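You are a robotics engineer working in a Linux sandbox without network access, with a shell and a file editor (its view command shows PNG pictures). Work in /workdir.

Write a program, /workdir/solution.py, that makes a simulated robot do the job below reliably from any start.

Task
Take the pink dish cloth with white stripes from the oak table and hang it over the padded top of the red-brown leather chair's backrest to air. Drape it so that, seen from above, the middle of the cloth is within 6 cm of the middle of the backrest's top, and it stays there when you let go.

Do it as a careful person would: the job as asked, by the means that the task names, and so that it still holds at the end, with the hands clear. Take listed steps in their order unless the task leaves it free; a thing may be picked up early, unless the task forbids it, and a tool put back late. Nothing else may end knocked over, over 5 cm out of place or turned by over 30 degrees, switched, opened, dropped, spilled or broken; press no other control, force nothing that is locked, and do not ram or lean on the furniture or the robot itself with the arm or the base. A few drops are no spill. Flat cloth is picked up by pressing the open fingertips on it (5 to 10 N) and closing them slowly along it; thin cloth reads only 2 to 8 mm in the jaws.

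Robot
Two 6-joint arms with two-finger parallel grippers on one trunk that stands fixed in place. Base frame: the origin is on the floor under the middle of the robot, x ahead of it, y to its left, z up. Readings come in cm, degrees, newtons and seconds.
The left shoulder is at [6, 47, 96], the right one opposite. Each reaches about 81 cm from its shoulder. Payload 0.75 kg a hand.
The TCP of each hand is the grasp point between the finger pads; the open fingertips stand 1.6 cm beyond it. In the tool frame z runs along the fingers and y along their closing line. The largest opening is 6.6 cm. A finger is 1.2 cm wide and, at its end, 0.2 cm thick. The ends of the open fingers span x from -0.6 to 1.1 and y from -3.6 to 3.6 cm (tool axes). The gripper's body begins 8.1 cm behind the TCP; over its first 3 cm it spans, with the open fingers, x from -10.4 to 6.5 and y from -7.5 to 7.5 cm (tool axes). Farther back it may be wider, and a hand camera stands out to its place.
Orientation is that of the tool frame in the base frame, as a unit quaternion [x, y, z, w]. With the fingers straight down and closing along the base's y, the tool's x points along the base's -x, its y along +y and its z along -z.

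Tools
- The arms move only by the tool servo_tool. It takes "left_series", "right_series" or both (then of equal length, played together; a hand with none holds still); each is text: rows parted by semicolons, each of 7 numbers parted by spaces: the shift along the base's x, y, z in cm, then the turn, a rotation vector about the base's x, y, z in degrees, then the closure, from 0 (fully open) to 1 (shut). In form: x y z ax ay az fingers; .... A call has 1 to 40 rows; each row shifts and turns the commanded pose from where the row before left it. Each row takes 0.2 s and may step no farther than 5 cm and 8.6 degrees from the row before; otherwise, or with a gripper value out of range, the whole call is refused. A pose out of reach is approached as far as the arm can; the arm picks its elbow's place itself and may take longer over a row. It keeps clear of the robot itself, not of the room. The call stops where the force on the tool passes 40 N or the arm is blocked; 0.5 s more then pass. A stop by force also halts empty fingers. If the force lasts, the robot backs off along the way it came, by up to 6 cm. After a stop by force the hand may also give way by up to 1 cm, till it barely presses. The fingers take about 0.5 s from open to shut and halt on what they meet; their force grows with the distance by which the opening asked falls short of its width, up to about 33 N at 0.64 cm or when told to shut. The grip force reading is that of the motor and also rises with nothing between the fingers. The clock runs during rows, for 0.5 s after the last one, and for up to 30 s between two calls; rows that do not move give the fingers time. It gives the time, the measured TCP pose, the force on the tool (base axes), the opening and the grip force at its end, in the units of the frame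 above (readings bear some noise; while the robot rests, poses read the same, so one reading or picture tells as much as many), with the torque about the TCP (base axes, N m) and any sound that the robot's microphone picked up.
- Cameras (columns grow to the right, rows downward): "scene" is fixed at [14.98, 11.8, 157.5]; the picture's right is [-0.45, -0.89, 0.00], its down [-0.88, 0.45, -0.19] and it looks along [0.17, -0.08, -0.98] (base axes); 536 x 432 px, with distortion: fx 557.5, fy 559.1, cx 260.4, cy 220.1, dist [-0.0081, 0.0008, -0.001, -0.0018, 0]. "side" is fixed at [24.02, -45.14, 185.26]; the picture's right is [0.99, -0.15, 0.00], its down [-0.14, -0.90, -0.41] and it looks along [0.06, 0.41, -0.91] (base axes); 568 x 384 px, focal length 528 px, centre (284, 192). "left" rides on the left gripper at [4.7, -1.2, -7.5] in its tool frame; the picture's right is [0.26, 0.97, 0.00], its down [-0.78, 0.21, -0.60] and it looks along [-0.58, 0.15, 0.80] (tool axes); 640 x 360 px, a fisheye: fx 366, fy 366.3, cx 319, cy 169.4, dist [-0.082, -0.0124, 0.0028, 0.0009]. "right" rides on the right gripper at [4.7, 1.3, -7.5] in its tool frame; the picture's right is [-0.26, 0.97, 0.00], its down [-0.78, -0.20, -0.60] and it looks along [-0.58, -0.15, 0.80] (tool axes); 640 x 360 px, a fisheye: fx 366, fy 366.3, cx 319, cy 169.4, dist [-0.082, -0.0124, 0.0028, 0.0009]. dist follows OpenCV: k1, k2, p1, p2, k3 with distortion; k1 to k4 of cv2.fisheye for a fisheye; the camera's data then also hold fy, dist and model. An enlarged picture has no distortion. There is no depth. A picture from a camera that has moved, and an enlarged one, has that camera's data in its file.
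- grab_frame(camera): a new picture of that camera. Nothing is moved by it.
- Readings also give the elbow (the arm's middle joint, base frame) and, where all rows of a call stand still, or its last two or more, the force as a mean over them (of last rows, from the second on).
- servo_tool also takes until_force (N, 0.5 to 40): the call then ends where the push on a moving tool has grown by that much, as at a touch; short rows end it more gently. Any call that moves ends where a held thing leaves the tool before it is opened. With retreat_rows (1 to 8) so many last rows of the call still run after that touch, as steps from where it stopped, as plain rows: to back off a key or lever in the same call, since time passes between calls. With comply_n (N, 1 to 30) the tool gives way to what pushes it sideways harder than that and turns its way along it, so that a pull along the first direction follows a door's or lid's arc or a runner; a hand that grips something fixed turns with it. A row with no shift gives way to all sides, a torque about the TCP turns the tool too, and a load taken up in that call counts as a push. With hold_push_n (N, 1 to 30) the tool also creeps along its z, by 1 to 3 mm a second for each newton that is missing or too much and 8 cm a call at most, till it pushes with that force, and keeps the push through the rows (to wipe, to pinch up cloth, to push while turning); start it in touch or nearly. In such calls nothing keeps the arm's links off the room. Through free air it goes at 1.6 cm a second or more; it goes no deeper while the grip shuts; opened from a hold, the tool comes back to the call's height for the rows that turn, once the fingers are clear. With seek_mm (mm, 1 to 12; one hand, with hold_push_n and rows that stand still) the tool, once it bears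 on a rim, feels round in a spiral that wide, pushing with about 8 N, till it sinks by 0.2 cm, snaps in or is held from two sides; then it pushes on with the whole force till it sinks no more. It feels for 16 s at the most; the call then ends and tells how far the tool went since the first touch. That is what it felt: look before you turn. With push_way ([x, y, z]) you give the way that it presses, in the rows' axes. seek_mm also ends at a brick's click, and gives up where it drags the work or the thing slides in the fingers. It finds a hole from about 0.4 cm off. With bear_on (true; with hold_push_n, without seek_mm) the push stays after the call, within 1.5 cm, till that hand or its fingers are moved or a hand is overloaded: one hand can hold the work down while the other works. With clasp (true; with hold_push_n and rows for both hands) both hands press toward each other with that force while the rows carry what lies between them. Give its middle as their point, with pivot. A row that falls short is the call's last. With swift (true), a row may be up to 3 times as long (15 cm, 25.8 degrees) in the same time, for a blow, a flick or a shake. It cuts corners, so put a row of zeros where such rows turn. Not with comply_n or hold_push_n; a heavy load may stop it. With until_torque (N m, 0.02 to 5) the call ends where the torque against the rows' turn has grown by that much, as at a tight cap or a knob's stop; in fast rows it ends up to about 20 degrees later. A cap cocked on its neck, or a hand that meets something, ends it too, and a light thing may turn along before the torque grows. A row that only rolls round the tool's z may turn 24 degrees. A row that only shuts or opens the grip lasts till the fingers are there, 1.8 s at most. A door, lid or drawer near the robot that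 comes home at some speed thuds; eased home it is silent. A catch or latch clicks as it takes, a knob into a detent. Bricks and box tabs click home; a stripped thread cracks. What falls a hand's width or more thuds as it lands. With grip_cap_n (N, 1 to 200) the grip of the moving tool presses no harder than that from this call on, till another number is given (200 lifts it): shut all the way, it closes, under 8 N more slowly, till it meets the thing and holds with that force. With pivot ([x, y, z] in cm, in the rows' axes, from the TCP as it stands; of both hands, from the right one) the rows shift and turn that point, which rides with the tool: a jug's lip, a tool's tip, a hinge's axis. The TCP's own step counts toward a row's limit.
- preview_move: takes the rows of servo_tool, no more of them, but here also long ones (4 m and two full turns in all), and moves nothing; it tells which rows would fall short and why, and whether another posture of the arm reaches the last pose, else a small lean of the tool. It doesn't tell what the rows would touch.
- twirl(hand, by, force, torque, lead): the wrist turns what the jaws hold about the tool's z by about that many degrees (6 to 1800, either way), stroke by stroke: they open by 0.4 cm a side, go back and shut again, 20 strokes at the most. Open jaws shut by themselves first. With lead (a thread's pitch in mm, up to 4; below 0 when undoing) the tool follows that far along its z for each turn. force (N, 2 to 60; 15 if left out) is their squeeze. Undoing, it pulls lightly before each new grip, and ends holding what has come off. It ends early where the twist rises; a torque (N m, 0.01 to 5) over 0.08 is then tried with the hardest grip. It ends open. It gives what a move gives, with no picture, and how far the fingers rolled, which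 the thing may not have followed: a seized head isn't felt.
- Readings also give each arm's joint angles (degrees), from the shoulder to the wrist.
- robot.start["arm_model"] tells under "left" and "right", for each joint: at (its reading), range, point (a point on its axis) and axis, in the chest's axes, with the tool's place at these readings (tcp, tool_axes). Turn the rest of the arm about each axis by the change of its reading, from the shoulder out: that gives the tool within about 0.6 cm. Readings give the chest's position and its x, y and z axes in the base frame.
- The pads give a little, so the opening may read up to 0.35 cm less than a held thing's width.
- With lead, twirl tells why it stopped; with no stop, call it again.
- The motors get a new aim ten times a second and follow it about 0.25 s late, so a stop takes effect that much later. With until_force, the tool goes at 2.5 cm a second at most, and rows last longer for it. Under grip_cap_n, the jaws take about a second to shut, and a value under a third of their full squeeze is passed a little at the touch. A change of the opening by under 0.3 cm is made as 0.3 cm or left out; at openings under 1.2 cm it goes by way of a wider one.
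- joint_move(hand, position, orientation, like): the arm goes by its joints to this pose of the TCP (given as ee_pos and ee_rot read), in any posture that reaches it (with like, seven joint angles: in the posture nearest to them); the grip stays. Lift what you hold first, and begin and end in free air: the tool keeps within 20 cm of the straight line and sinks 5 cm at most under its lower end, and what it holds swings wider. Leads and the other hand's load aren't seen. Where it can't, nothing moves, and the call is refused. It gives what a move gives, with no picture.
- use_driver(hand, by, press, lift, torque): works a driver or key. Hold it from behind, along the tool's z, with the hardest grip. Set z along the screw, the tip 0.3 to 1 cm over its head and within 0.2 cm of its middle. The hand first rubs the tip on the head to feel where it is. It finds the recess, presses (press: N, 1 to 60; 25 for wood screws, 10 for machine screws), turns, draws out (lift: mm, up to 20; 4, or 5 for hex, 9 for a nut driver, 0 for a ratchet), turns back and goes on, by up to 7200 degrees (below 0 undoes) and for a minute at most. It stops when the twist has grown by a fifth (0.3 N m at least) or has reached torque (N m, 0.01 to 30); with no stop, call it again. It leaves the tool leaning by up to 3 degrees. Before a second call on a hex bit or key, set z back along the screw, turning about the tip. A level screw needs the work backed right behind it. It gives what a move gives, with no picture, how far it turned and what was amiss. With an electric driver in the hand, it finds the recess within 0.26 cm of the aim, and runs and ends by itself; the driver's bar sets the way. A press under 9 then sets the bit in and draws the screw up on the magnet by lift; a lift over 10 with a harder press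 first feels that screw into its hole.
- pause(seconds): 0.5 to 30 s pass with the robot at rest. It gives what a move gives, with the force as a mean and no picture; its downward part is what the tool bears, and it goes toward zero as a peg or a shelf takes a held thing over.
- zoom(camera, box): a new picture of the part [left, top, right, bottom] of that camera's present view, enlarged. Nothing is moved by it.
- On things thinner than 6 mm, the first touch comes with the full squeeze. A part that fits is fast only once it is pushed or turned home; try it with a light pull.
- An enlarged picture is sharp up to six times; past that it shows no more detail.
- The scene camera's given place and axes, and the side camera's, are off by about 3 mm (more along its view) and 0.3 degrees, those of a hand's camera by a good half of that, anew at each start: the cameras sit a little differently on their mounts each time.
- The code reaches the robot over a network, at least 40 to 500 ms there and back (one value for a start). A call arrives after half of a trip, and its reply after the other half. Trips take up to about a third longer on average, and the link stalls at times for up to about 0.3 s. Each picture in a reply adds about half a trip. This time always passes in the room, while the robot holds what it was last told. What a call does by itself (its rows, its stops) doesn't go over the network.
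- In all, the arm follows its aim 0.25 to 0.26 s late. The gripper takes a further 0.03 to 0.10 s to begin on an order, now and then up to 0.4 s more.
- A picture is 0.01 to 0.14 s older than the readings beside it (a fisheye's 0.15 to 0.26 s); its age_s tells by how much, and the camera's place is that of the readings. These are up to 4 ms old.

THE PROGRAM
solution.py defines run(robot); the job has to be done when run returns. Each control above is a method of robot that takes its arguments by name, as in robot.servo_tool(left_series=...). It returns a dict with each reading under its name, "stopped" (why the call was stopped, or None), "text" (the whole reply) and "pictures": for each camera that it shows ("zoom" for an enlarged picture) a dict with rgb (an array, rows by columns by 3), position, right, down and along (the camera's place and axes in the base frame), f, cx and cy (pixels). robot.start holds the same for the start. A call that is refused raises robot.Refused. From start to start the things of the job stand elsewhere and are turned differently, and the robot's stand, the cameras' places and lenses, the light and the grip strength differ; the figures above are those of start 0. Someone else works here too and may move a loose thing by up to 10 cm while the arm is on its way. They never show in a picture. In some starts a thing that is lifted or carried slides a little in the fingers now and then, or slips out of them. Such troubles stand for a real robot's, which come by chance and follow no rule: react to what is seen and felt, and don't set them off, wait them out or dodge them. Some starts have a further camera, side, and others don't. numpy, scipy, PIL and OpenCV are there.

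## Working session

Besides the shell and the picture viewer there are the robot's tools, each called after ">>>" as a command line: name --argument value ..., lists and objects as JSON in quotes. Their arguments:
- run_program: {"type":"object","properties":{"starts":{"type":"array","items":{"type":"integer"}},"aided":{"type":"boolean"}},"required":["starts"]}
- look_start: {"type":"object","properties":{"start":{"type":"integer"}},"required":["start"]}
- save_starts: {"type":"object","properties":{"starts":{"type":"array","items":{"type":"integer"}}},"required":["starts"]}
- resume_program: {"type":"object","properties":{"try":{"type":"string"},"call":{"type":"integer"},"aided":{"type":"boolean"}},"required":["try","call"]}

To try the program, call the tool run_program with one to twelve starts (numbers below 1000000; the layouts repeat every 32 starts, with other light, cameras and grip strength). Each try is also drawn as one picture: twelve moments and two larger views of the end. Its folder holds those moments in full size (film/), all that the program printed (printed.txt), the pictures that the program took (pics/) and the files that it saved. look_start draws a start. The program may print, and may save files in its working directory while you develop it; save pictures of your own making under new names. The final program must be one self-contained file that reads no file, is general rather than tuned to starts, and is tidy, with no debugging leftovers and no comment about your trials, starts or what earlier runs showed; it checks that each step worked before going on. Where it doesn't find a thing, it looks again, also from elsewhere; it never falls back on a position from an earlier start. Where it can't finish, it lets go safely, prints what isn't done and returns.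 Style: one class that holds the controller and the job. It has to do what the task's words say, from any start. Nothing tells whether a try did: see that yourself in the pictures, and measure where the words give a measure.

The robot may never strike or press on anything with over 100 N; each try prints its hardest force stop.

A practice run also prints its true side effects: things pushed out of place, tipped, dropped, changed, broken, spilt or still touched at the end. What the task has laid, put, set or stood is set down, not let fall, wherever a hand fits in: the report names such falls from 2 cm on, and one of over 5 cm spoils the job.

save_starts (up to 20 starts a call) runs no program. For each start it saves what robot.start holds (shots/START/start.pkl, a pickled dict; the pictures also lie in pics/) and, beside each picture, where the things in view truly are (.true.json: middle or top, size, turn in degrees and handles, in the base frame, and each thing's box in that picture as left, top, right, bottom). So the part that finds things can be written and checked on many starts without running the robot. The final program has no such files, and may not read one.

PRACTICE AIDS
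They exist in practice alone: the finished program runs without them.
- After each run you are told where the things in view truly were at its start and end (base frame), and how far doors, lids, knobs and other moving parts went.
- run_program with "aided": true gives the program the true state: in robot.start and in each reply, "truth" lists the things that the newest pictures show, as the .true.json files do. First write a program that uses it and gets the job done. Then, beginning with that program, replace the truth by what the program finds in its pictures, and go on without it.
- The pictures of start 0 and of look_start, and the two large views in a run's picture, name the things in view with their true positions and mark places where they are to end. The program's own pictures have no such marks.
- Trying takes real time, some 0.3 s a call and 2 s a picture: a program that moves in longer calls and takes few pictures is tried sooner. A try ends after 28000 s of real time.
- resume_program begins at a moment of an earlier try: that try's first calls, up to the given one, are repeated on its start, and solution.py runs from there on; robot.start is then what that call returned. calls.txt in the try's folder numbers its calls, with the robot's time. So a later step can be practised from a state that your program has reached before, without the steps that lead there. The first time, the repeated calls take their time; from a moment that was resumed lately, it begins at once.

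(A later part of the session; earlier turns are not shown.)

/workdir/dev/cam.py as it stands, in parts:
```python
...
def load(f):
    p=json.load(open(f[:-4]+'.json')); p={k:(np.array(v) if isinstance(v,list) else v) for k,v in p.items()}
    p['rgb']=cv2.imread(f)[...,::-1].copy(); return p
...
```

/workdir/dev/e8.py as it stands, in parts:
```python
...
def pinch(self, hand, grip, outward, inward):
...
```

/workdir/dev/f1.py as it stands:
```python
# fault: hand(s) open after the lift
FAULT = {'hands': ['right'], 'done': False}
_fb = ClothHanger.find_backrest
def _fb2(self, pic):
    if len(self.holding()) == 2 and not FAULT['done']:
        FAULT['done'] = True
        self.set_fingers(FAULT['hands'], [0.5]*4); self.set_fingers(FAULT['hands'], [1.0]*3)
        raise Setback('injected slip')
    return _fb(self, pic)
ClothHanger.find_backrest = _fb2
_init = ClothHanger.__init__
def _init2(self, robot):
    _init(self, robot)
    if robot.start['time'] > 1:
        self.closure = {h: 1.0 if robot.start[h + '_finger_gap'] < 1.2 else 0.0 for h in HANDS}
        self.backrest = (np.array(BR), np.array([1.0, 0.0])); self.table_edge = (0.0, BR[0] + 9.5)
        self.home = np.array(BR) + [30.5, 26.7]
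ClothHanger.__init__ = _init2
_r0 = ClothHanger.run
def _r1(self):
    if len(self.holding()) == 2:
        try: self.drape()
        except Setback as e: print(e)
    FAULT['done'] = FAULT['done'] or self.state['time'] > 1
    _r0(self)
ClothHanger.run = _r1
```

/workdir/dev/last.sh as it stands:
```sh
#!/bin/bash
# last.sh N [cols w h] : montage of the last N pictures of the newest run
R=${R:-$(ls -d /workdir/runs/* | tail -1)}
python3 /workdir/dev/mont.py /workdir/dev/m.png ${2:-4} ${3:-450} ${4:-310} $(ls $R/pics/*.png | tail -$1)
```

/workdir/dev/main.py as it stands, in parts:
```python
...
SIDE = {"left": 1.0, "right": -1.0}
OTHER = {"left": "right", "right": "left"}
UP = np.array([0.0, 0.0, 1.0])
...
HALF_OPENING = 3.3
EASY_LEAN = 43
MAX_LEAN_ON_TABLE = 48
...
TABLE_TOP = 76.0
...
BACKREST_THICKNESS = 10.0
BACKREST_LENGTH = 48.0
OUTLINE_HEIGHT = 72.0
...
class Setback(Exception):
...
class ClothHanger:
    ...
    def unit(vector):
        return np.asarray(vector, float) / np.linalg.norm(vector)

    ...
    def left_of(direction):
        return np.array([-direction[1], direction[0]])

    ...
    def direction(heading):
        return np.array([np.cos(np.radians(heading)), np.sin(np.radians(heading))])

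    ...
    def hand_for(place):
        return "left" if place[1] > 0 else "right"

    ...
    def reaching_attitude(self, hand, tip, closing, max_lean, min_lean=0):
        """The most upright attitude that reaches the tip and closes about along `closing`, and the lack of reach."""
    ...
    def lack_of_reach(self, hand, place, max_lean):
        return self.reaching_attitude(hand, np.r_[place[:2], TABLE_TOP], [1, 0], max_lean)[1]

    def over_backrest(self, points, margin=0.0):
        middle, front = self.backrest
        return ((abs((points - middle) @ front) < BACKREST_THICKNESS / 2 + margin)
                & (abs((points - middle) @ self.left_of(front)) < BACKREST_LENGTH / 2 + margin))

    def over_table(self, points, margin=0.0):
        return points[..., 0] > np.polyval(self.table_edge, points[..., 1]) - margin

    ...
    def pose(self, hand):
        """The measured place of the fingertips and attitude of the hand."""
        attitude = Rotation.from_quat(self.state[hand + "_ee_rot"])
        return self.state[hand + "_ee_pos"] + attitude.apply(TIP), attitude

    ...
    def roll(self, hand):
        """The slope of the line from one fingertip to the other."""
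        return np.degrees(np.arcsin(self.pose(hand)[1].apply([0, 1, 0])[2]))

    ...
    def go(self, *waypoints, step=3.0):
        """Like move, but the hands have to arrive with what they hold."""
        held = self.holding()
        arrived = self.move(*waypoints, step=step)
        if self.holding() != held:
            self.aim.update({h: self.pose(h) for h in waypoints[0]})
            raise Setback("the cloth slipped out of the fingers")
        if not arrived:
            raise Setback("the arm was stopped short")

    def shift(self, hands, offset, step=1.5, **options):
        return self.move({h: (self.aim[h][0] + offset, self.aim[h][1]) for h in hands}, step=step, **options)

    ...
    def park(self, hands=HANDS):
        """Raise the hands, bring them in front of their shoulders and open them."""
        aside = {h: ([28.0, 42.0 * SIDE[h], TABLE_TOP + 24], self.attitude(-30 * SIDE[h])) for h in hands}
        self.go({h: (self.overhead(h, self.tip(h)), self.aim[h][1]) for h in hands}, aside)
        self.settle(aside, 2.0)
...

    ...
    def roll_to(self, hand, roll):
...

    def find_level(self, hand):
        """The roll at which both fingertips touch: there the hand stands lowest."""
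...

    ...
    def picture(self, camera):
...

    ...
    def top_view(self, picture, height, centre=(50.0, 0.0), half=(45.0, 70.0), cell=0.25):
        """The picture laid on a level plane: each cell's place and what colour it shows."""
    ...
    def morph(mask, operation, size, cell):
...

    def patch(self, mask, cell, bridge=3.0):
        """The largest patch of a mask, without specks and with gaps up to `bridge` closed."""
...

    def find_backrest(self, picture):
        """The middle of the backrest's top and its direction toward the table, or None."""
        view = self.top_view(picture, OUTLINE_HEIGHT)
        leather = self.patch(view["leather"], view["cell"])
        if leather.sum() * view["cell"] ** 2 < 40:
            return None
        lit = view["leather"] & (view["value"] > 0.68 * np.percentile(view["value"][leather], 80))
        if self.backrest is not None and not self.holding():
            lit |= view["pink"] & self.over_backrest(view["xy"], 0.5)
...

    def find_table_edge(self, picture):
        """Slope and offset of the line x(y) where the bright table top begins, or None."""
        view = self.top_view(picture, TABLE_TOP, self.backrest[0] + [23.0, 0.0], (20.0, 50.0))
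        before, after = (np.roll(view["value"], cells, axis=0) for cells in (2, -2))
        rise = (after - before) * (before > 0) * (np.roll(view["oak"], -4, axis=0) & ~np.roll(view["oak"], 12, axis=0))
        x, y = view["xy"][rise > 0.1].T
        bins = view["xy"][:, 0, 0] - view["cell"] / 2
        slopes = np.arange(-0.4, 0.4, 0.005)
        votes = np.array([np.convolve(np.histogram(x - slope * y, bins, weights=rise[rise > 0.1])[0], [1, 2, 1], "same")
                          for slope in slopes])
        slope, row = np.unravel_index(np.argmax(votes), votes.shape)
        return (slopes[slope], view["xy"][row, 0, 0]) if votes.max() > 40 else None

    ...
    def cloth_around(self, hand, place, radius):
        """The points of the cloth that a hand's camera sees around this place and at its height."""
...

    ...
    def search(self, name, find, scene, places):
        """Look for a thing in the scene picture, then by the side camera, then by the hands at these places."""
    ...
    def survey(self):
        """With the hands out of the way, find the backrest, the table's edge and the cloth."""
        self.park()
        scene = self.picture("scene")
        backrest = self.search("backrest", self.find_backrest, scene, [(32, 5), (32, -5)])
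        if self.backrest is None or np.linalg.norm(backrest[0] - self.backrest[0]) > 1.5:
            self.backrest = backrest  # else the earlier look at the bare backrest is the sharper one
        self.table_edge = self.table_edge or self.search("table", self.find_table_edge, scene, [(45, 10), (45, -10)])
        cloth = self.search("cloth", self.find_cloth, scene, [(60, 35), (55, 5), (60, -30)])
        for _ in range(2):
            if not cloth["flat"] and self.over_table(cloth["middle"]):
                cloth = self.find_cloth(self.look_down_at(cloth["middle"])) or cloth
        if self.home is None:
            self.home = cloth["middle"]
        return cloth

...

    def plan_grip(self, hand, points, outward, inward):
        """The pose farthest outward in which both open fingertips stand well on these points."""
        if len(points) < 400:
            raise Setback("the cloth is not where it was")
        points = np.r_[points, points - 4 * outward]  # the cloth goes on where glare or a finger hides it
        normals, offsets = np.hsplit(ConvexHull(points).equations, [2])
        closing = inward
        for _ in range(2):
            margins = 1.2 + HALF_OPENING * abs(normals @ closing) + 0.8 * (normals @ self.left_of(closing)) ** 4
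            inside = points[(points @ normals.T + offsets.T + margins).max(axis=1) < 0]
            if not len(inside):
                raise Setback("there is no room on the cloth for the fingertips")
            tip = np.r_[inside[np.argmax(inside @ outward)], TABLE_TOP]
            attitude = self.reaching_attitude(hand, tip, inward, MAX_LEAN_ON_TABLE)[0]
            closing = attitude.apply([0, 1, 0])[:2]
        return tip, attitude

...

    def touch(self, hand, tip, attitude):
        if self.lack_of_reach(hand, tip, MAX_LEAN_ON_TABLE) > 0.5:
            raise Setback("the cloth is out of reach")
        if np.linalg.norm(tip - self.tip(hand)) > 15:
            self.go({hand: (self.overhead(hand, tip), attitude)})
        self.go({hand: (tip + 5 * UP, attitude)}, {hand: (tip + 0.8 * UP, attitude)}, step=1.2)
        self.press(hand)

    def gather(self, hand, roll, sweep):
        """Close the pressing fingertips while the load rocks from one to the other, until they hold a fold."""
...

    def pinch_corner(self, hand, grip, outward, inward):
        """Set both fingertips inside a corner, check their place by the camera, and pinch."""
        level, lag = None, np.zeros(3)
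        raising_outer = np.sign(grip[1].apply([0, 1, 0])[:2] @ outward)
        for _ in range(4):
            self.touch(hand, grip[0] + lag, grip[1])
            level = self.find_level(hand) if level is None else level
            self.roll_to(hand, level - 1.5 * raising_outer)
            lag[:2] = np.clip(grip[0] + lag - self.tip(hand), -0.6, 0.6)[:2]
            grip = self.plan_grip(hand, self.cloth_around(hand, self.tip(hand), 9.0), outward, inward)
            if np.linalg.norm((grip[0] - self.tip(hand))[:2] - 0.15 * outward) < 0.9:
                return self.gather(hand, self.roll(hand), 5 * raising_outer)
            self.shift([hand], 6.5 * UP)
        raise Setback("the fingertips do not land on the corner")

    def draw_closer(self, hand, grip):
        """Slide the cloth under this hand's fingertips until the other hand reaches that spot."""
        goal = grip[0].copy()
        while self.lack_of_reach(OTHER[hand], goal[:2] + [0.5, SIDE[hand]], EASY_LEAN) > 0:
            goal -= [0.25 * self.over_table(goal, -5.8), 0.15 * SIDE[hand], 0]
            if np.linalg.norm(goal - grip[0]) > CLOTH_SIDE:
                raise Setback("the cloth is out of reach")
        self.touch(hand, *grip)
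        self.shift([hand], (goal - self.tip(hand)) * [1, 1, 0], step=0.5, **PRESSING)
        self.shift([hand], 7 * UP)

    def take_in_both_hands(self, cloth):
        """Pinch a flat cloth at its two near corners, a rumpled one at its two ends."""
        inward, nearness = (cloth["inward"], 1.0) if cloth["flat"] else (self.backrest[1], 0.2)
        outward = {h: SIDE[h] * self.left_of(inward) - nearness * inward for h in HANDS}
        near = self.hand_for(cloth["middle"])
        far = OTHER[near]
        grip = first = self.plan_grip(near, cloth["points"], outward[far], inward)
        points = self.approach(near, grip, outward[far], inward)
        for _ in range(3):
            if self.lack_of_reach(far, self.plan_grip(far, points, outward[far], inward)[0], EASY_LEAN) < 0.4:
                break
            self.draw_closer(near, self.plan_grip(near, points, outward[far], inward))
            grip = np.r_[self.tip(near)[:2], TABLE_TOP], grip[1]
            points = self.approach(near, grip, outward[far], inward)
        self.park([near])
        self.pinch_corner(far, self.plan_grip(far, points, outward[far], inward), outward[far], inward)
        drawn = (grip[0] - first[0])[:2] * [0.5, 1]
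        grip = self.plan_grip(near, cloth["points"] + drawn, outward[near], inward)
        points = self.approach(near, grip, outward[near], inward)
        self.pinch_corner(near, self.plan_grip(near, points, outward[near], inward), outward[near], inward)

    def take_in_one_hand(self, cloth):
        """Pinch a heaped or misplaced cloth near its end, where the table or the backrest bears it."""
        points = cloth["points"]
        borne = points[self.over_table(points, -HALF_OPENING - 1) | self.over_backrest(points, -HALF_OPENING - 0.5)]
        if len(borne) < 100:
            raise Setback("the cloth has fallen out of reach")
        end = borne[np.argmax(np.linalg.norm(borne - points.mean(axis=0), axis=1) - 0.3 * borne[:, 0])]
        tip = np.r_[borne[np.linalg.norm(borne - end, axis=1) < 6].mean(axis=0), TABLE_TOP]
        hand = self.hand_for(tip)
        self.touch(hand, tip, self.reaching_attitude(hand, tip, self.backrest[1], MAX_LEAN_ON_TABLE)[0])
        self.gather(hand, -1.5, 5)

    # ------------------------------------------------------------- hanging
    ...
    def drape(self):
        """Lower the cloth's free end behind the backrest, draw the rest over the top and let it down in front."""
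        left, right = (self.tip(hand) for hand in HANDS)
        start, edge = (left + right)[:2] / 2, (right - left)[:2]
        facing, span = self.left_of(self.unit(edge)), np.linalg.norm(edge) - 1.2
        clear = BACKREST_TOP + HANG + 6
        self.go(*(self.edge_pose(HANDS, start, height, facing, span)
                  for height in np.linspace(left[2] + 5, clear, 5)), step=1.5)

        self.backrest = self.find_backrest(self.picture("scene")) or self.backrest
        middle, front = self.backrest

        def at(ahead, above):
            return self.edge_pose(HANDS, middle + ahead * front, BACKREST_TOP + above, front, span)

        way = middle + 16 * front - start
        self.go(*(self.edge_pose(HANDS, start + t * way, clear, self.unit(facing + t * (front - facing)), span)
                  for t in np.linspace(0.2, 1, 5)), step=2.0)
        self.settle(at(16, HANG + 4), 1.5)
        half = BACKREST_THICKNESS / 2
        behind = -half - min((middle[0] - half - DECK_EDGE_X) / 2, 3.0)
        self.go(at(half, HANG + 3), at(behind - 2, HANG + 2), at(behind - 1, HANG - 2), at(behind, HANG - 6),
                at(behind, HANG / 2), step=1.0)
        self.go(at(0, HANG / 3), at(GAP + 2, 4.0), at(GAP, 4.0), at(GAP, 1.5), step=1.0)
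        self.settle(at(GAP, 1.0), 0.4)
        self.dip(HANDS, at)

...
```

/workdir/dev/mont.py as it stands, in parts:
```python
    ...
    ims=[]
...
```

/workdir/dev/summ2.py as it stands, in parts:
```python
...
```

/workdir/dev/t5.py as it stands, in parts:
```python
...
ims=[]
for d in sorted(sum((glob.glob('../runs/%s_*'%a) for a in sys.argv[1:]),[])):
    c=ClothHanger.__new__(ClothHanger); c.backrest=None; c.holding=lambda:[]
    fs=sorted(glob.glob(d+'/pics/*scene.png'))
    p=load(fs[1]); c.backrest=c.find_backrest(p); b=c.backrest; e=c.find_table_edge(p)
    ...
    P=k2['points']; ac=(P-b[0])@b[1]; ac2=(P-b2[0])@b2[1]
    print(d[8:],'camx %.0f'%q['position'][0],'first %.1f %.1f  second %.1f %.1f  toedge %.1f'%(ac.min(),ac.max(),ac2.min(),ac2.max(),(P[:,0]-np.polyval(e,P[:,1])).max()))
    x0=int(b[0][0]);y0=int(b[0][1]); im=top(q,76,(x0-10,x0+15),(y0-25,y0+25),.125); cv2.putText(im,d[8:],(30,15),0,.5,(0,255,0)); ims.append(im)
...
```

View /workdir/dev/m.png

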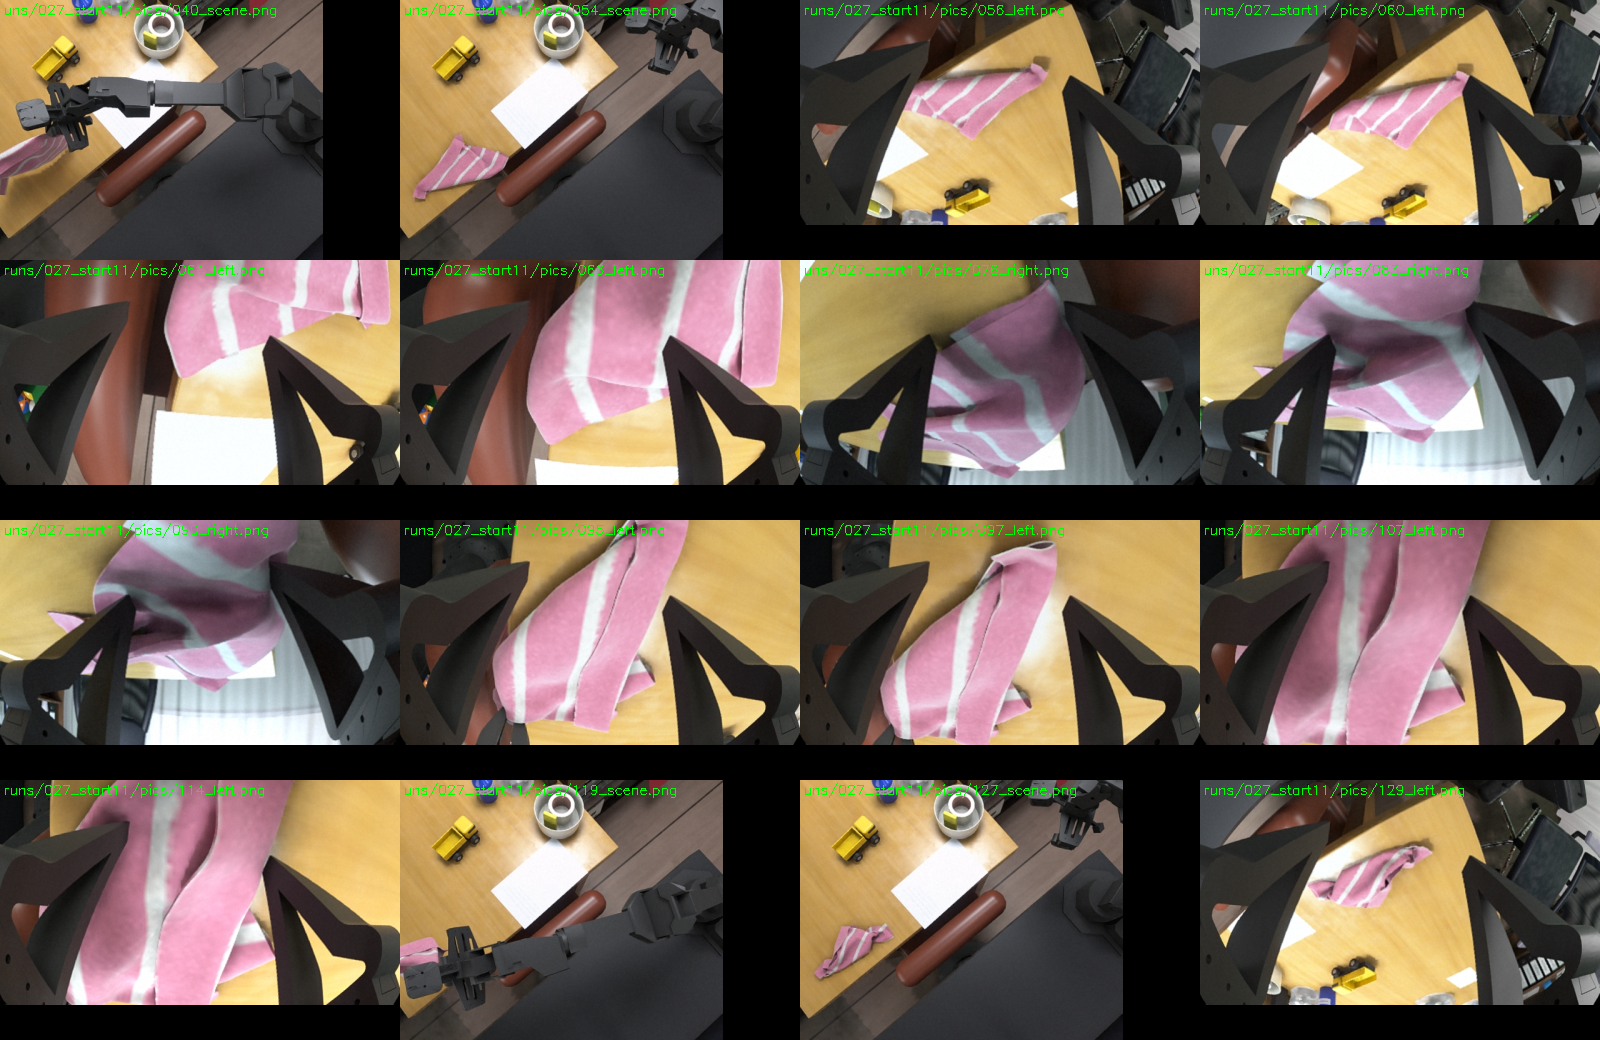

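```bash
cd /workdir && python3 - <<'E'
s=open('dev/main.py').read()
old=s[s.index("    def plan_grip("):s.index("    def touch(")]
new='''    def plan_grip(self, hand, points, corner):
        """The pose nearest to the corner in which both open fingertips stand on flat cloth, or astride a rumple."""
        if len(points) < 400:
            raise Setback("the cloth is not where it was")
        outward, closing = corner["outward"], corner["closing"]
        points = np.r_[points, points - 4 * outward]  # the cloth goes on where glare or a finger hides it
        normals, offsets = np.hsplit(ConvexHull(points).equations, [2])
        for _ in range(2):
            room = HALF_OPENING * abs(normals @ closing) + 0.8 * (normals @ self.left_of(closing)) ** 4
            margins = 1.2 + (room if corner["flat"] else 1.0)
            inside = points[(points @ normals.T + offsets.T + margins).max(axis=1) < 0]
            if not len(inside):
                raise Setback("there is no room on the cloth for the fingertips")
            tip = np.r_[inside[np.argmax(inside @ outward)], TABLE_TOP]
            attitude = self.reaching_attitude(hand, tip, corner["closing"], MAX_LEAN_ON_TABLE)[0]
            closing = attitude.apply([0, 1, 0])[:2]
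        return tip, attitude

    def approach(self, hand, grip, corner):
        """Hover with the camera on a grip until a close look agrees with it; gives the cloth's points there."""
        for _ in range(3):
            tip, attitude = grip
            hover = tip + np.r_[7 * self.unit(attitude.apply([1, 0, 0])[:2]), 6]
            over = [{hand: (hover + 9 * UP, attitude)}] if np.linalg.norm(hover - self.tip(hand)) > 15 else []
            self.go(*over, {hand: (hover, attitude)})
            points = self.cloth_around(hand, tip, 14.0)
            grip = self.plan_grip(hand, points, corner)
            if np.linalg.norm(grip[0] - self.tip(OTHER[hand])) < MIN_SPAN:
                raise Setback("there is no room on the cloth for two hands")
            if np.linalg.norm(grip[0] - tip) < 3.5:
                return points
        raise Setback("the cloth is not where it was")

'''
s=s.replace(old,new).replace("EASY_LEAN = 43","MIN_SPAN = 18.0\nEASY_LEAN = 43")
old=s[s.index("    def pinch_corner("):s.index("    def draw_closer(")]
new='''    def pinch_rumple(self, hand, grip):
        self.touch(hand, *grip)
        self.gather(hand, -1.5, 3)

    def pinch_corner(self, hand, points, corner):
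        """Set both fingertips inside a corner, check their place by the camera, and pinch."""
        grip = self.plan_grip(hand, points, corner)
        if not corner["flat"]:
            return self.pinch_rumple(hand, grip)
        level, lag = None, np.zeros(3)
        raising_outer = np.sign(grip[1].apply([0, 1, 0])[:2] @ corner["outward"])
        for _ in range(4):
            self.touch(hand, grip[0] + lag, grip[1])
            level = self.find_level(hand) if level is None else level
            self.roll_to(hand, level - 1.5 * raising_outer)
            lag[:2] = np.clip(grip[0] + lag - self.tip(hand), -0.6, 0.6)[:2]
            grip = self.plan_grip(hand, self.cloth_around(hand, self.tip(hand), 9.0), corner)
            if np.linalg.norm((grip[0] - self.tip(hand))[:2] - 0.15 * corner["outward"]) < 0.9:
                return self.gather(hand, self.roll(hand), 5 * raising_outer)
            self.shift([hand], 6.5 * UP)
        raise Setback("the fingertips do not land on the corner")

'''
s=s.replace(old,new)
old=s[s.index("    def take_in_both_hands("):s.index("    def take_in_one_hand(")]
new='''    def take_in_both_hands(self, cloth):
        """Pinch a flat cloth at its two near corners, a rumpled one at its two ends."""
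        inward, nearness = (cloth["inward"], 1.0) if cloth["flat"] else (self.backrest[1], 0.2)
        near = self.hand_for(cloth["middle"])
        far = OTHER[near]
        near_corner, far_corner = ({"outward": SIDE[hand] * self.left_of(inward) - nearness * inward,
                                    "closing": inward, "flat": cloth["flat"]} for hand in (near, far))
        grip = first = self.plan_grip(near, cloth["points"], far_corner)
        points = self.approach(near, grip, far_corner)
        for _ in range(3):
            if self.lack_of_reach(far, self.plan_grip(far, points, far_corner)[0], EASY_LEAN) < 0.4:
                break
            self.draw_closer(near, self.plan_grip(near, points, far_corner))
            grip = np.r_[self.tip(near)[:2], TABLE_TOP], grip[1]
            points = self.approach(near, grip, far_corner)
        self.park([near])
        self.pinch_corner(far, points, far_corner)
        drawn = (grip[0] - first[0])[:2] * [0.5, 1]
        grip = self.plan_grip(near, cloth["points"] + drawn, near_corner)
        self.pinch_corner(near, self.approach(near, grip, near_corner), near_corner)

'''
s=s.replace(old,new)
s=s.replace('''        self.touch(hand, tip, self.reaching_attitude(hand, tip, self.backrest[1], MAX_LEAN_ON_TABLE)[0])
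        self.gather(hand, -1.5, 5)
''','''        self.pinch_rumple(hand, (tip, self.reaching_attitude(hand, tip, self.backrest[1], MAX_LEAN_ON_TABLE)[0]))
''')
s=s.replace('''            self.aim.update({h: self.pose(h) for h in waypoints[0]})
''','')
open('dev/main.py','w').write(s)
E
(cat dev/main.py dev/dbg.py dev/f1.py; echo "BR=[26.37,-4.75]") > solution.py
```

```text
(no output)
```

>>> resume_program --try "018_start11" --call 27 --aided true

```text
start 11: the program ran to its end; ended at 224 s after 74 calls; force stops 3, the hardest at 51 N; side effects: none; picture: runs/028_start11/film.png
truly, at the start (base frame, cm): dish cloth middle [56.9, 21.9, 76.1], its own corners [[72.8, 37.4, 76.1], [42.5, 37.7, 76.1], [41.7, 7.3, 76.1], [71.9, 7.1, 76.1]], 100% lying open; leather chair middle [41.7, -5.0, 38.2], turned 90.0 degrees; glue pack middle [56.4, -29.0, 81.7], turned -65.0 degrees; plastic tub middle [57.9, -34.0, 79.8], turned -90.0 degrees; masking tape roll middle [58.7, -35.8, 79.4], turned -90.0 degrees; paper sheet middle [44.3, -14.1, 76.0], its own corners [[36.0, -29.3, 76.0], [54.0, -28.5, 76.0], [52.7, 1.1, 76.0], [34.7, 0.4, 76.0]], 100% lying open; small speaker middle [72.0, -40.8, 81.5], turned -90.0 degrees; yellow toy truck tipper bed middle [72.6, 0.9, 80.6], turned to -0.0 degrees (shut 0.0, open 55.0); silver tinsel bag middle [79.4, -31.4, 81.7]; rear wheels middle [72.3, 3.0, 77.7], turned to -0.0 degrees (shut 0.0, open 360.0); toy truck middle [72.9, -1.0, 80.4], turned -82.0 degrees; cleaner bottle middle [81.1, -20.1, 84.0], turned -80.0 degrees; front wheels middle [73.5, -5.5, 77.7], turned to -0.0 degrees (shut 0.0, open 360.0)
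truly, at the end (base frame, cm): dish cloth middle [28.9, -4.1, 76.6], its own corners [[22.3, 2.9, 77.3], [36.1, 7.2, 67.5], [20.5, -11.8, 76.3], [25.9, -19.6, 76.8]], 28% lying open; leather chair middle [41.8, -5.0, 38.2], turned 90.0 degrees; glue pack middle [56.4, -29.0, 81.7], turned -65.0 degrees; masking tape roll middle [58.7, -35.8, 79.4], turned -90.0 degrees; plastic tub middle [57.9, -34.0, 79.8], turned -90.0 degrees; paper sheet middle [44.3, -14.1, 76.0], its own corners [[36.0, -29.3, 76.0], [54.0, -28.5, 76.0], [52.7, 1.1, 76.0], [34.7, 0.4, 76.0]], 100% lying open
truly, parts that move: yellow toy truck tipper bed turns from 0 (shut) to 55 (open) degrees: -0 at the start, -0 to -0 on the way, -0 at the end; rear wheels turns from 0 (shut) to 360 (open) degrees: -0 at the start, -0 to -0 on the way, -0 at the end; front wheels turns from 0 (shut) to 360 (open) degrees: -0 at the start, -0 to -0 on the way, -0 at the end
injected slip
Setback: the arm was stopped short
Setback: the arm was stopped short
Setback: the arm was stopped short
Setback: the arm was stopped short
Setback: the arm was stopped short
Setback: the arm was stopped short
Not done: the cloth is not hung over the backrest; the arm was stopped short
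```

```bash
cd /workdir && python3 dev/summ2.py 028; grep -A3 ">> drape" runs/028_start11/log.txt | cut -c1-200 | tail -4; bash dev/last.sh 12 4 400 270
```

```text
11 drape (0.2 0.2) .s [injected slip] put_do survey .s .l .l both_h .l .l pinch_r pinch_ STOP( stopped in row 11 (right hand): the force on the tool passed its limi) .l .l pinch_l pinch_ g0.31/0.31 drape (0.3 0.1) .s STOP( stopped in row 7 (right hand): the force on the tool passed its limit) STOP( stopped in row 6 (right hand): the force on the tool passed its limit) [Setback: the arm was stopped short] survey .s one_ha pinch_ REACH [Setback: the arm was stopped short] survey .s one_ha pinch_ REACH [Setback: the arm was stopped short] survey .s one_ha pinch_ REACH [Setback: the arm was stopped short] survey .s one_ha pinch_ REACH [Setback: the arm was stopped short] survey .s one_ha pinch_ REACH [Setback: the arm was stopped short] survey .s [Not done: the cloth is not hung over the backrest; the arm was stopped]
>> drape []
     t142 n25 l aim[ 45.8  34.8 106.5] tip[ 46.1  34.6 106.3] [-106.0, -5.0, -2.0] r-2.3 z106.33 F[-11.   3. -10.] g0.31 r aim[ 37.6   6.9 106.5] tip[ 38.1   7.7 104.2] [72.0, -33.0, 0.0] r0.1 z104.24
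     pic scene [43.0, 22.9, 101.2] [[47.9, 30.6, 91.5], [46.6, 37.7, 109.2], [47.5, 14.4, 92.5], [39.7, 9.1, 101.5]]
   find_backrest = [[23.76, -4.1], [0.97, -0.24]]
```

View /workdir/dev/m.png

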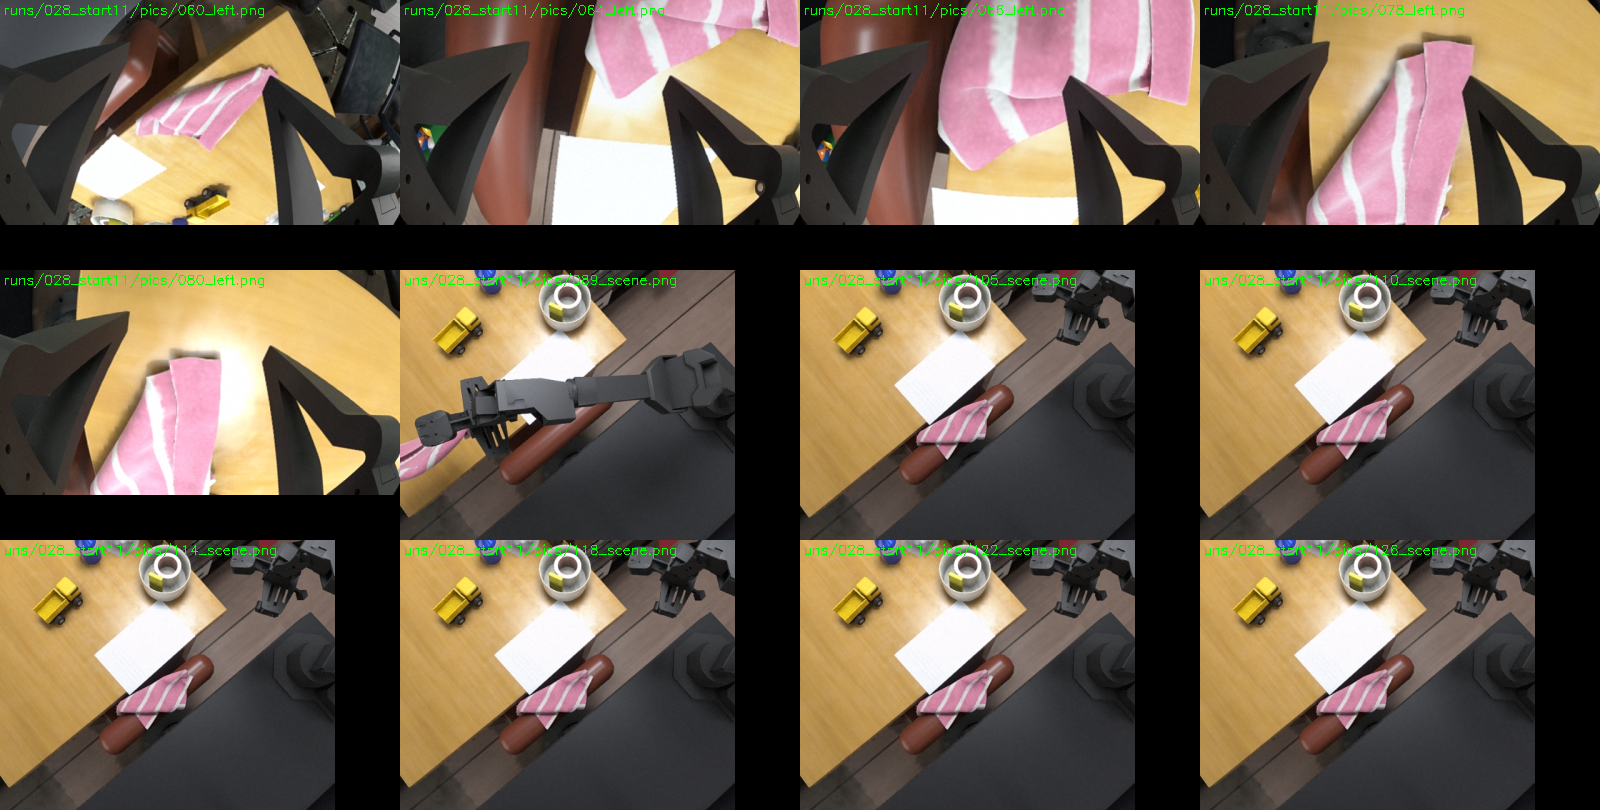

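```bash
cd /workdir && grep -m1 -B2 "out of reach" runs/028_start11/log.txt | cut -c1-330; python3 - <<'E'
s=open('dev/main.py').read()
old=s[s.index("    def find_backrest("):s.index("    def find_table_edge(")]
new='''    def leather_view(self, picture):
        """A top view with the lit top of the backrest marked; its sides and the seat are darker."""
        view = self.top_view(picture, OUTLINE_HEIGHT)
        leather = self.patch(view["leather"], view["cell"])
        bright = np.percentile(view["value"][leather], 80) if leather.any() else 1.0
        return {**view, "lit": view["leather"] & (view["value"] > 0.68 * bright)}

    def find_backrest(self, picture):
        """The middle of the backrest's top and its direction toward the table, or None."""
        view = self.leather_view(picture)
        points = view["xy"][self.patch(view["lit"], view["cell"])]
        if len(points) * view["cell"] ** 2 < 0.4 * BACKREST_LENGTH * BACKREST_THICKNESS:
            return None
        _, size, angle = cv2.minAreaRect(points.astype(np.float32))
        if abs(max(size) - BACKREST_LENGTH) > 6:
            return None
        front = self.direction(angle + (90 if size[0] > size[1] else 0))
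        front *= np.sign(front[0])
        along = points @ self.left_of(front)
        slices = [points[abs(along - s) < 0.5] for s in np.arange(along.min() + 5, along.max() - 5)]
        edge = np.array([p[np.argmax(p @ front)] for p in slices], np.float32)
        line = cv2.fitLine(edge, cv2.DIST_L1, 0, 0.01, 0.01).ravel().astype(float)
        front = self.left_of(line[:2])
        front *= np.sign(front[0])
        along = points @ self.left_of(front)
        middle = (along.min() + along.max()) / 2
        return (line[2:] @ front - BACKREST_THICKNESS / 2) * front + middle * self.left_of(front), front

    def follow_backrest(self, picture):
        """Shift the known backrest by what it takes to cover the leather in view, however little that is."""
        view = self.leather_view(picture)
        solid = self.morph(view["lit"], cv2.MORPH_OPEN, 2.0, view["cell"])
        points = view["xy"][solid & self.over_backrest(view["xy"], 12.0)]
        middle, front = self.backrest
        for axis, size in ((front, BACKREST_THICKNESS), (self.left_of(front), BACKREST_LENGTH)):
            offsets = (points - middle) @ axis
            beyond = offsets.max(initial=size / 2) + offsets.min(initial=-size / 2)
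            if abs(beyond) > 2.0:
                middle = middle + beyond * axis
        return middle, front

'''
s=s.replace(old,new)
old=s[s.index('        backrest = self.search("backrest"'):s.index('        cloth = self.search("cloth"')]
new='''        if self.backrest:
            self.backrest = self.follow_backrest(scene)
        else:
            self.backrest = self.search("backrest", self.find_backrest, scene, [(32, 5), (32, -5)])
        self.table_edge = self.table_edge or self.search("table", self.find_table_edge, scene, [(45, 10), (45, -10)])
'''
s=s.replace(old,new)
s=s.replace('self.backrest = self.find_backrest(self.picture("scene")) or self.backrest','self.backrest = self.follow_backrest(self.picture("scene"))')
s=s.replace('''        normals, offsets = np.hsplit(ConvexHull(points).equations, [2])
''','''        normals, offsets = np.hsplit(ConvexHull(points).equations, [2])
        points = points[self.over_table(points, -HALF_OPENING - 0.7)]
''')
open('dev/main.py','w').write(s)
d=open('dev/dbg.py').read().replace("'check'","'follow'")
open('dev/dbg.py','w').write(d)
E
cd dev; cat > t6.py <<'E'
import sys,glob,types
from main import *
from cam import load, top
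np.set_printoptions(precision=1,suppress=True,linewidth=200)
for d in sorted(sum((glob.glob('../runs/%s_*'%a) for a in sys.argv[1:]),[])):
    c=ClothHanger.__new__(ClothHanger)
    fs=sorted(glob.glob(d+'/pics/*scene.png'))
    p=load(fs[1]); c.backrest=b=c.find_backrest(p); o=[]
    v=c.leather_view(p); area=c.patch(v['lit'],.25).sum()/16
    for f in fs:
        q=load(f); v=c.leather_view(q); P=v['xy'][c.morph(v['lit'],cv2.MORPH_OPEN,2.,.25)&c.over_backrest(v['xy'],12)]-b[0]
        a=P@b[1]; l=P@c.left_of(b[1])
        o.append('%.1f %.1f'%(a.max(initial=5)+a.min(initial=-5),l.max(initial=24)+l.min(initial=-24)))
    print(d[8:],b[0],int(area),' | '.join(o))
E
python3 t6.py 014 018; ls ../shots | wc -l
```

```text
>> pinch_rumple ['right', [[22.33, -9.96, 76.0], [76.0, 0.0, 0.0]]]
     t178 n10 r aim[ 20.5 -14.1  94. ] tip[ 20.6 -14.4  94.2] [75.0, 0.0, -0.0] r-0.3 z94.15 F[ -5. -13.  -1.] g6.58  
     t181 n16 r aim[ 22.4 -10.   80.3] tip[ 22.4 -10.   80.3] [76.0, -0.0, -0.0] r-0.5 z80.33 F[-3. -5.  6.] g6.58   right hand out of reach, approached as far as the arm can: row 14 (row 14: the arm would meet the robot's body; short by 1.1 cm and 0.0 degrees)
014_start1 [27.   0.2] 367 0.2 -0.0 | 0.3 -0.0 | 0.5 -0.0 | 0.3 -0.0
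014_start10 [31.9 -5.5] 266 0.2 0.0 | 0.2 0.0
014_start11 [26.4 -4.7] 331 0.1 0.0 | 0.3 0.0
014_start13 [27.4 -5.3] 266 0.2 0.0 | 0.1 0.0 | 0.2 0.0 | 0.2 0.0
014_start2 [31.2  4.4] 338 0.0 0.0 | 0.0 0.0 | 0.2 0.0 | 0.2 0.0
014_start4 [26.3  4.6] 366 0.3 0.1 | 0.2 0.0 | 0.0 0.0 | 0.2 0.1
014_start5 [26.5 -4.5] 371 0.3 0.0 | 0.3 -0.0 | 0.3 -0.0 | 0.3 -0.0
014_start6 [26.5  0.3] 251 0.0 0.0 | 0.0 0.0 | 0.0 0.0 | 0.0 0.0
014_start7 [26.3 -0.8] 325 0.3 0.0 | 0.3 0.0 | 0.3 0.0 | 0.3 0.0
014_start9 [26.1 -0.6] 316 0.3 0.0 | 0.2 0.0 | 0.2 0.0 | 0.3 0.0
018_start0 [26.3 -0.4] 319 0.2 0.0 | 0.2 0.0 | 0.2 0.0 | 0.2 0.0 | 0.3 0.0
018_start10 [31.9 -5.5] 266 0.2 0.0 | 0.2 0.0 | 0.2 0.0 | 0.1 0.0 | 0.1 0.0
018_start11 [26.4 -4.7] 331 0.1 0.0 | 0.3 0.0 | 0.3 0.0 | 0.3 0.0 | 0.3 0.0
018_start12 [26.9 -5. ] 363 0.5 0.2 | 0.3 -0.0 | 0.5 0.0 | 0.3 -0.0 | 0.3 -0.0
018_start14 [26.6 -4.2] 341 0.2 0.0 | 0.2 0.0 | 0.2 0.0 | 0.0 0.0 | 0.0 0.0
018_start15 [27.   0.2] 359 0.2 0.0 | 0.2 0.0 | 0.2 -0.0 | 0.2 0.0 | 0.2 0.0
018_start17 [26.8  0.4] 280 0.3 0.0 | 0.2 0.0 | 0.2 0.0 | 0.3 0.0 | 0.3 0.0
018_start18 [32.  -5.5] 366 0.2 0.0 | 0.2 0.0 | 0.2 0.0 | 0.5 0.3 | 0.2 0.3
20
```

```bash
cd /workdir && sed -i 's/< 0.4 \* BACKREST_LENGTH/< 0.3 * BACKREST_LENGTH/' dev/main.py; (cat dev/main.py dev/dbg.py dev/f1.py; echo "BR=[26.37,-4.75]") > solution.py
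```

```text
(no output)
```

>>> resume_program --try "018_start11" --call 27 --aided true

```text
start 11: the program ran to its end; ended at 100 s after 16 calls; force stops 0; side effects: none; picture: runs/029_start11/film.png
truly, at the start (base frame, cm): dish cloth middle [56.9, 21.9, 76.1], its own corners [[72.8, 37.4, 76.1], [42.5, 37.7, 76.1], [41.7, 7.3, 76.1], [71.9, 7.1, 76.1]], 100% lying open; leather chair middle [41.7, -5.0, 38.2], turned 90.0 degrees; glue pack middle [56.4, -29.0, 81.7], turned -65.0 degrees; plastic tub middle [57.9, -34.0, 79.8], turned -90.0 degrees; masking tape roll middle [58.7, -35.8, 79.4], turned -90.0 degrees; paper sheet middle [44.3, -14.1, 76.0], its own corners [[36.0, -29.3, 76.0], [54.0, -28.5, 76.0], [52.7, 1.1, 76.0], [34.7, 0.4, 76.0]], 100% lying open; small speaker middle [72.0, -40.8, 81.5], turned -90.0 degrees; yellow toy truck tipper bed middle [72.6, 0.9, 80.6], turned to -0.0 degrees (shut 0.0, open 55.0); silver tinsel bag middle [79.4, -31.4, 81.7]; rear wheels middle [72.3, 3.0, 77.7], turned to -0.0 degrees (shut 0.0, open 360.0); toy truck middle [72.9, -1.0, 80.4], turned -82.0 degrees; cleaner bottle middle [81.1, -20.1, 84.0], turned -80.0 degrees; front wheels middle [73.5, -5.5, 77.7], turned to -0.0 degrees (shut 0.0, open 360.0)
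truly, at the end (base frame, cm): dish cloth middle [26.9, -3.6, 73.3], its own corners [[21.3, 12.6, 67.2], [32.5, 11.1, 66.5], [33.0, -19.0, 67.6], [21.7, -17.6, 66.6]], 41% lying open; leather chair middle [41.7, -5.0, 38.2], turned 90.0 degrees; glue pack middle [56.4, -29.0, 81.7], turned -65.0 degrees; masking tape roll middle [58.7, -35.8, 79.4], turned -90.0 degrees; plastic tub middle [57.9, -34.0, 79.8], turned -90.0 degrees; paper sheet middle [44.6, -14.0, 76.0], its own corners [[36.0, -29.1, 76.0], [54.0, -28.5, 76.0], [53.1, 1.1, 76.4], [35.1, 0.6, 76.0]], 100% lying open
truly, parts that move: yellow toy truck tipper bed turns from 0 (shut) to 55 (open) degrees: -0 at the start, -0 to -0 on the way, -0 at the end; rear wheels turns from 0 (shut) to 360 (open) degrees: -0 at the start, -0 to -0 on the way, -0 at the end; front wheels turns from 0 (shut) to 360 (open) degrees: -0 at the start, -0 to -0 on the way, -0 at the end
The cloth hangs over the middle of the backrest.
```

```bash
cd /workdir && python3 dev/summ2.py 029; grep "pic scene" runs/029_start11/log.txt | cut -c1-200 | tail -5; python3 dev/mont.py dev/m.png 4 400 320 $(ls runs/029_start11/pics/*scene.png | tail -4)
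```

```text
11 drape (0.2 0.2) .s survey .s finish .s [The cloth hangs over the middle of the backrest.]
     pic scene [47.2, 23.1, 92.7] [[46.6, 37.9, 80.0], [46.1, 35.6, 101.9], [44.1, 8.5, 99.1], [48.2, 11.6, 76.3]]
     pic scene [26.9, -3.6, 73.3] [[21.3, 12.6, 67.2], [32.5, 11.1, 66.5], [33.0, -19.0, 67.6], [21.7, -17.6, 66.6]]
     pic scene [26.9, -3.6, 73.3] [[21.3, 12.6, 67.2], [32.5, 11.1, 66.5], [33.0, -19.0, 67.6], [21.7, -17.6, 66.6]]
```

View /workdir/dev/m.png

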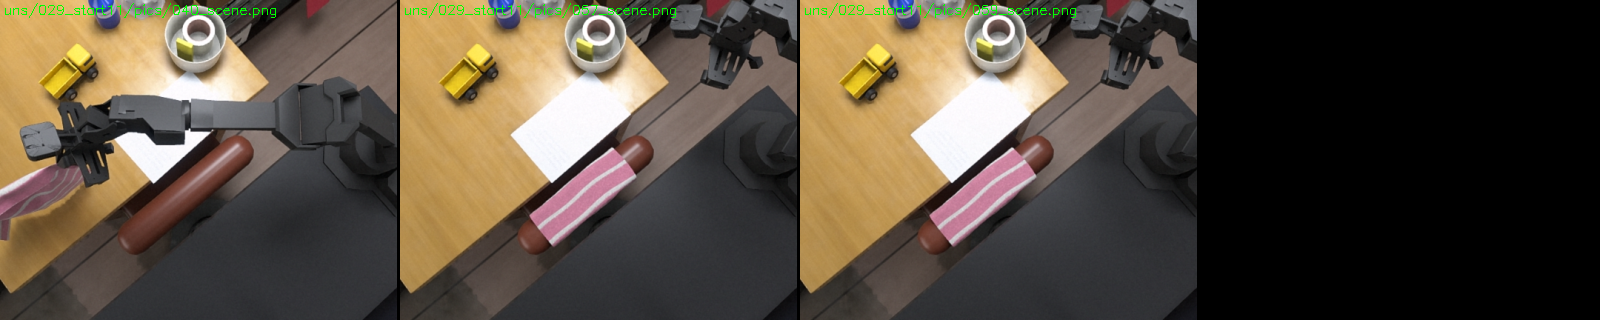

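```bash
cd /workdir && sed -i 's/find_backrest/follow_backrest/' dev/f1.py; python3 - <<'E'
import pickle
m={}
for s,h in [(11,['right']),(2,['right']),(12,['left']),(7,['left']),(14,['left','right']),(18,['left','right'])]:
    st=pickle.load(open(f'/workdir/shots/{s}/start.pkl','rb')); m[round(float(st['pictures']['scene']['position'][0]),1)]=h
print(m)
open('/workdir/dev/f2.py','w').write(f'''_i3=ClothHanger.__init__
def _i4(self,robot):
    _i3(self,robot); FAULT['hands']={m}[round(float(robot.start['pictures']['scene']['position'][0]),1)]; print(FAULT['hands'])
ClothHanger.__init__=_i4
''')
E
cat dev/main.py dev/dbg.py dev/f1.py dev/f2.py > solution.py
```

```text
{24.0: ['right'], 14.7: ['right'], 18.7: ['left'], 25.3: ['left', 'right'], 12.8: ['left', 'right']}
```

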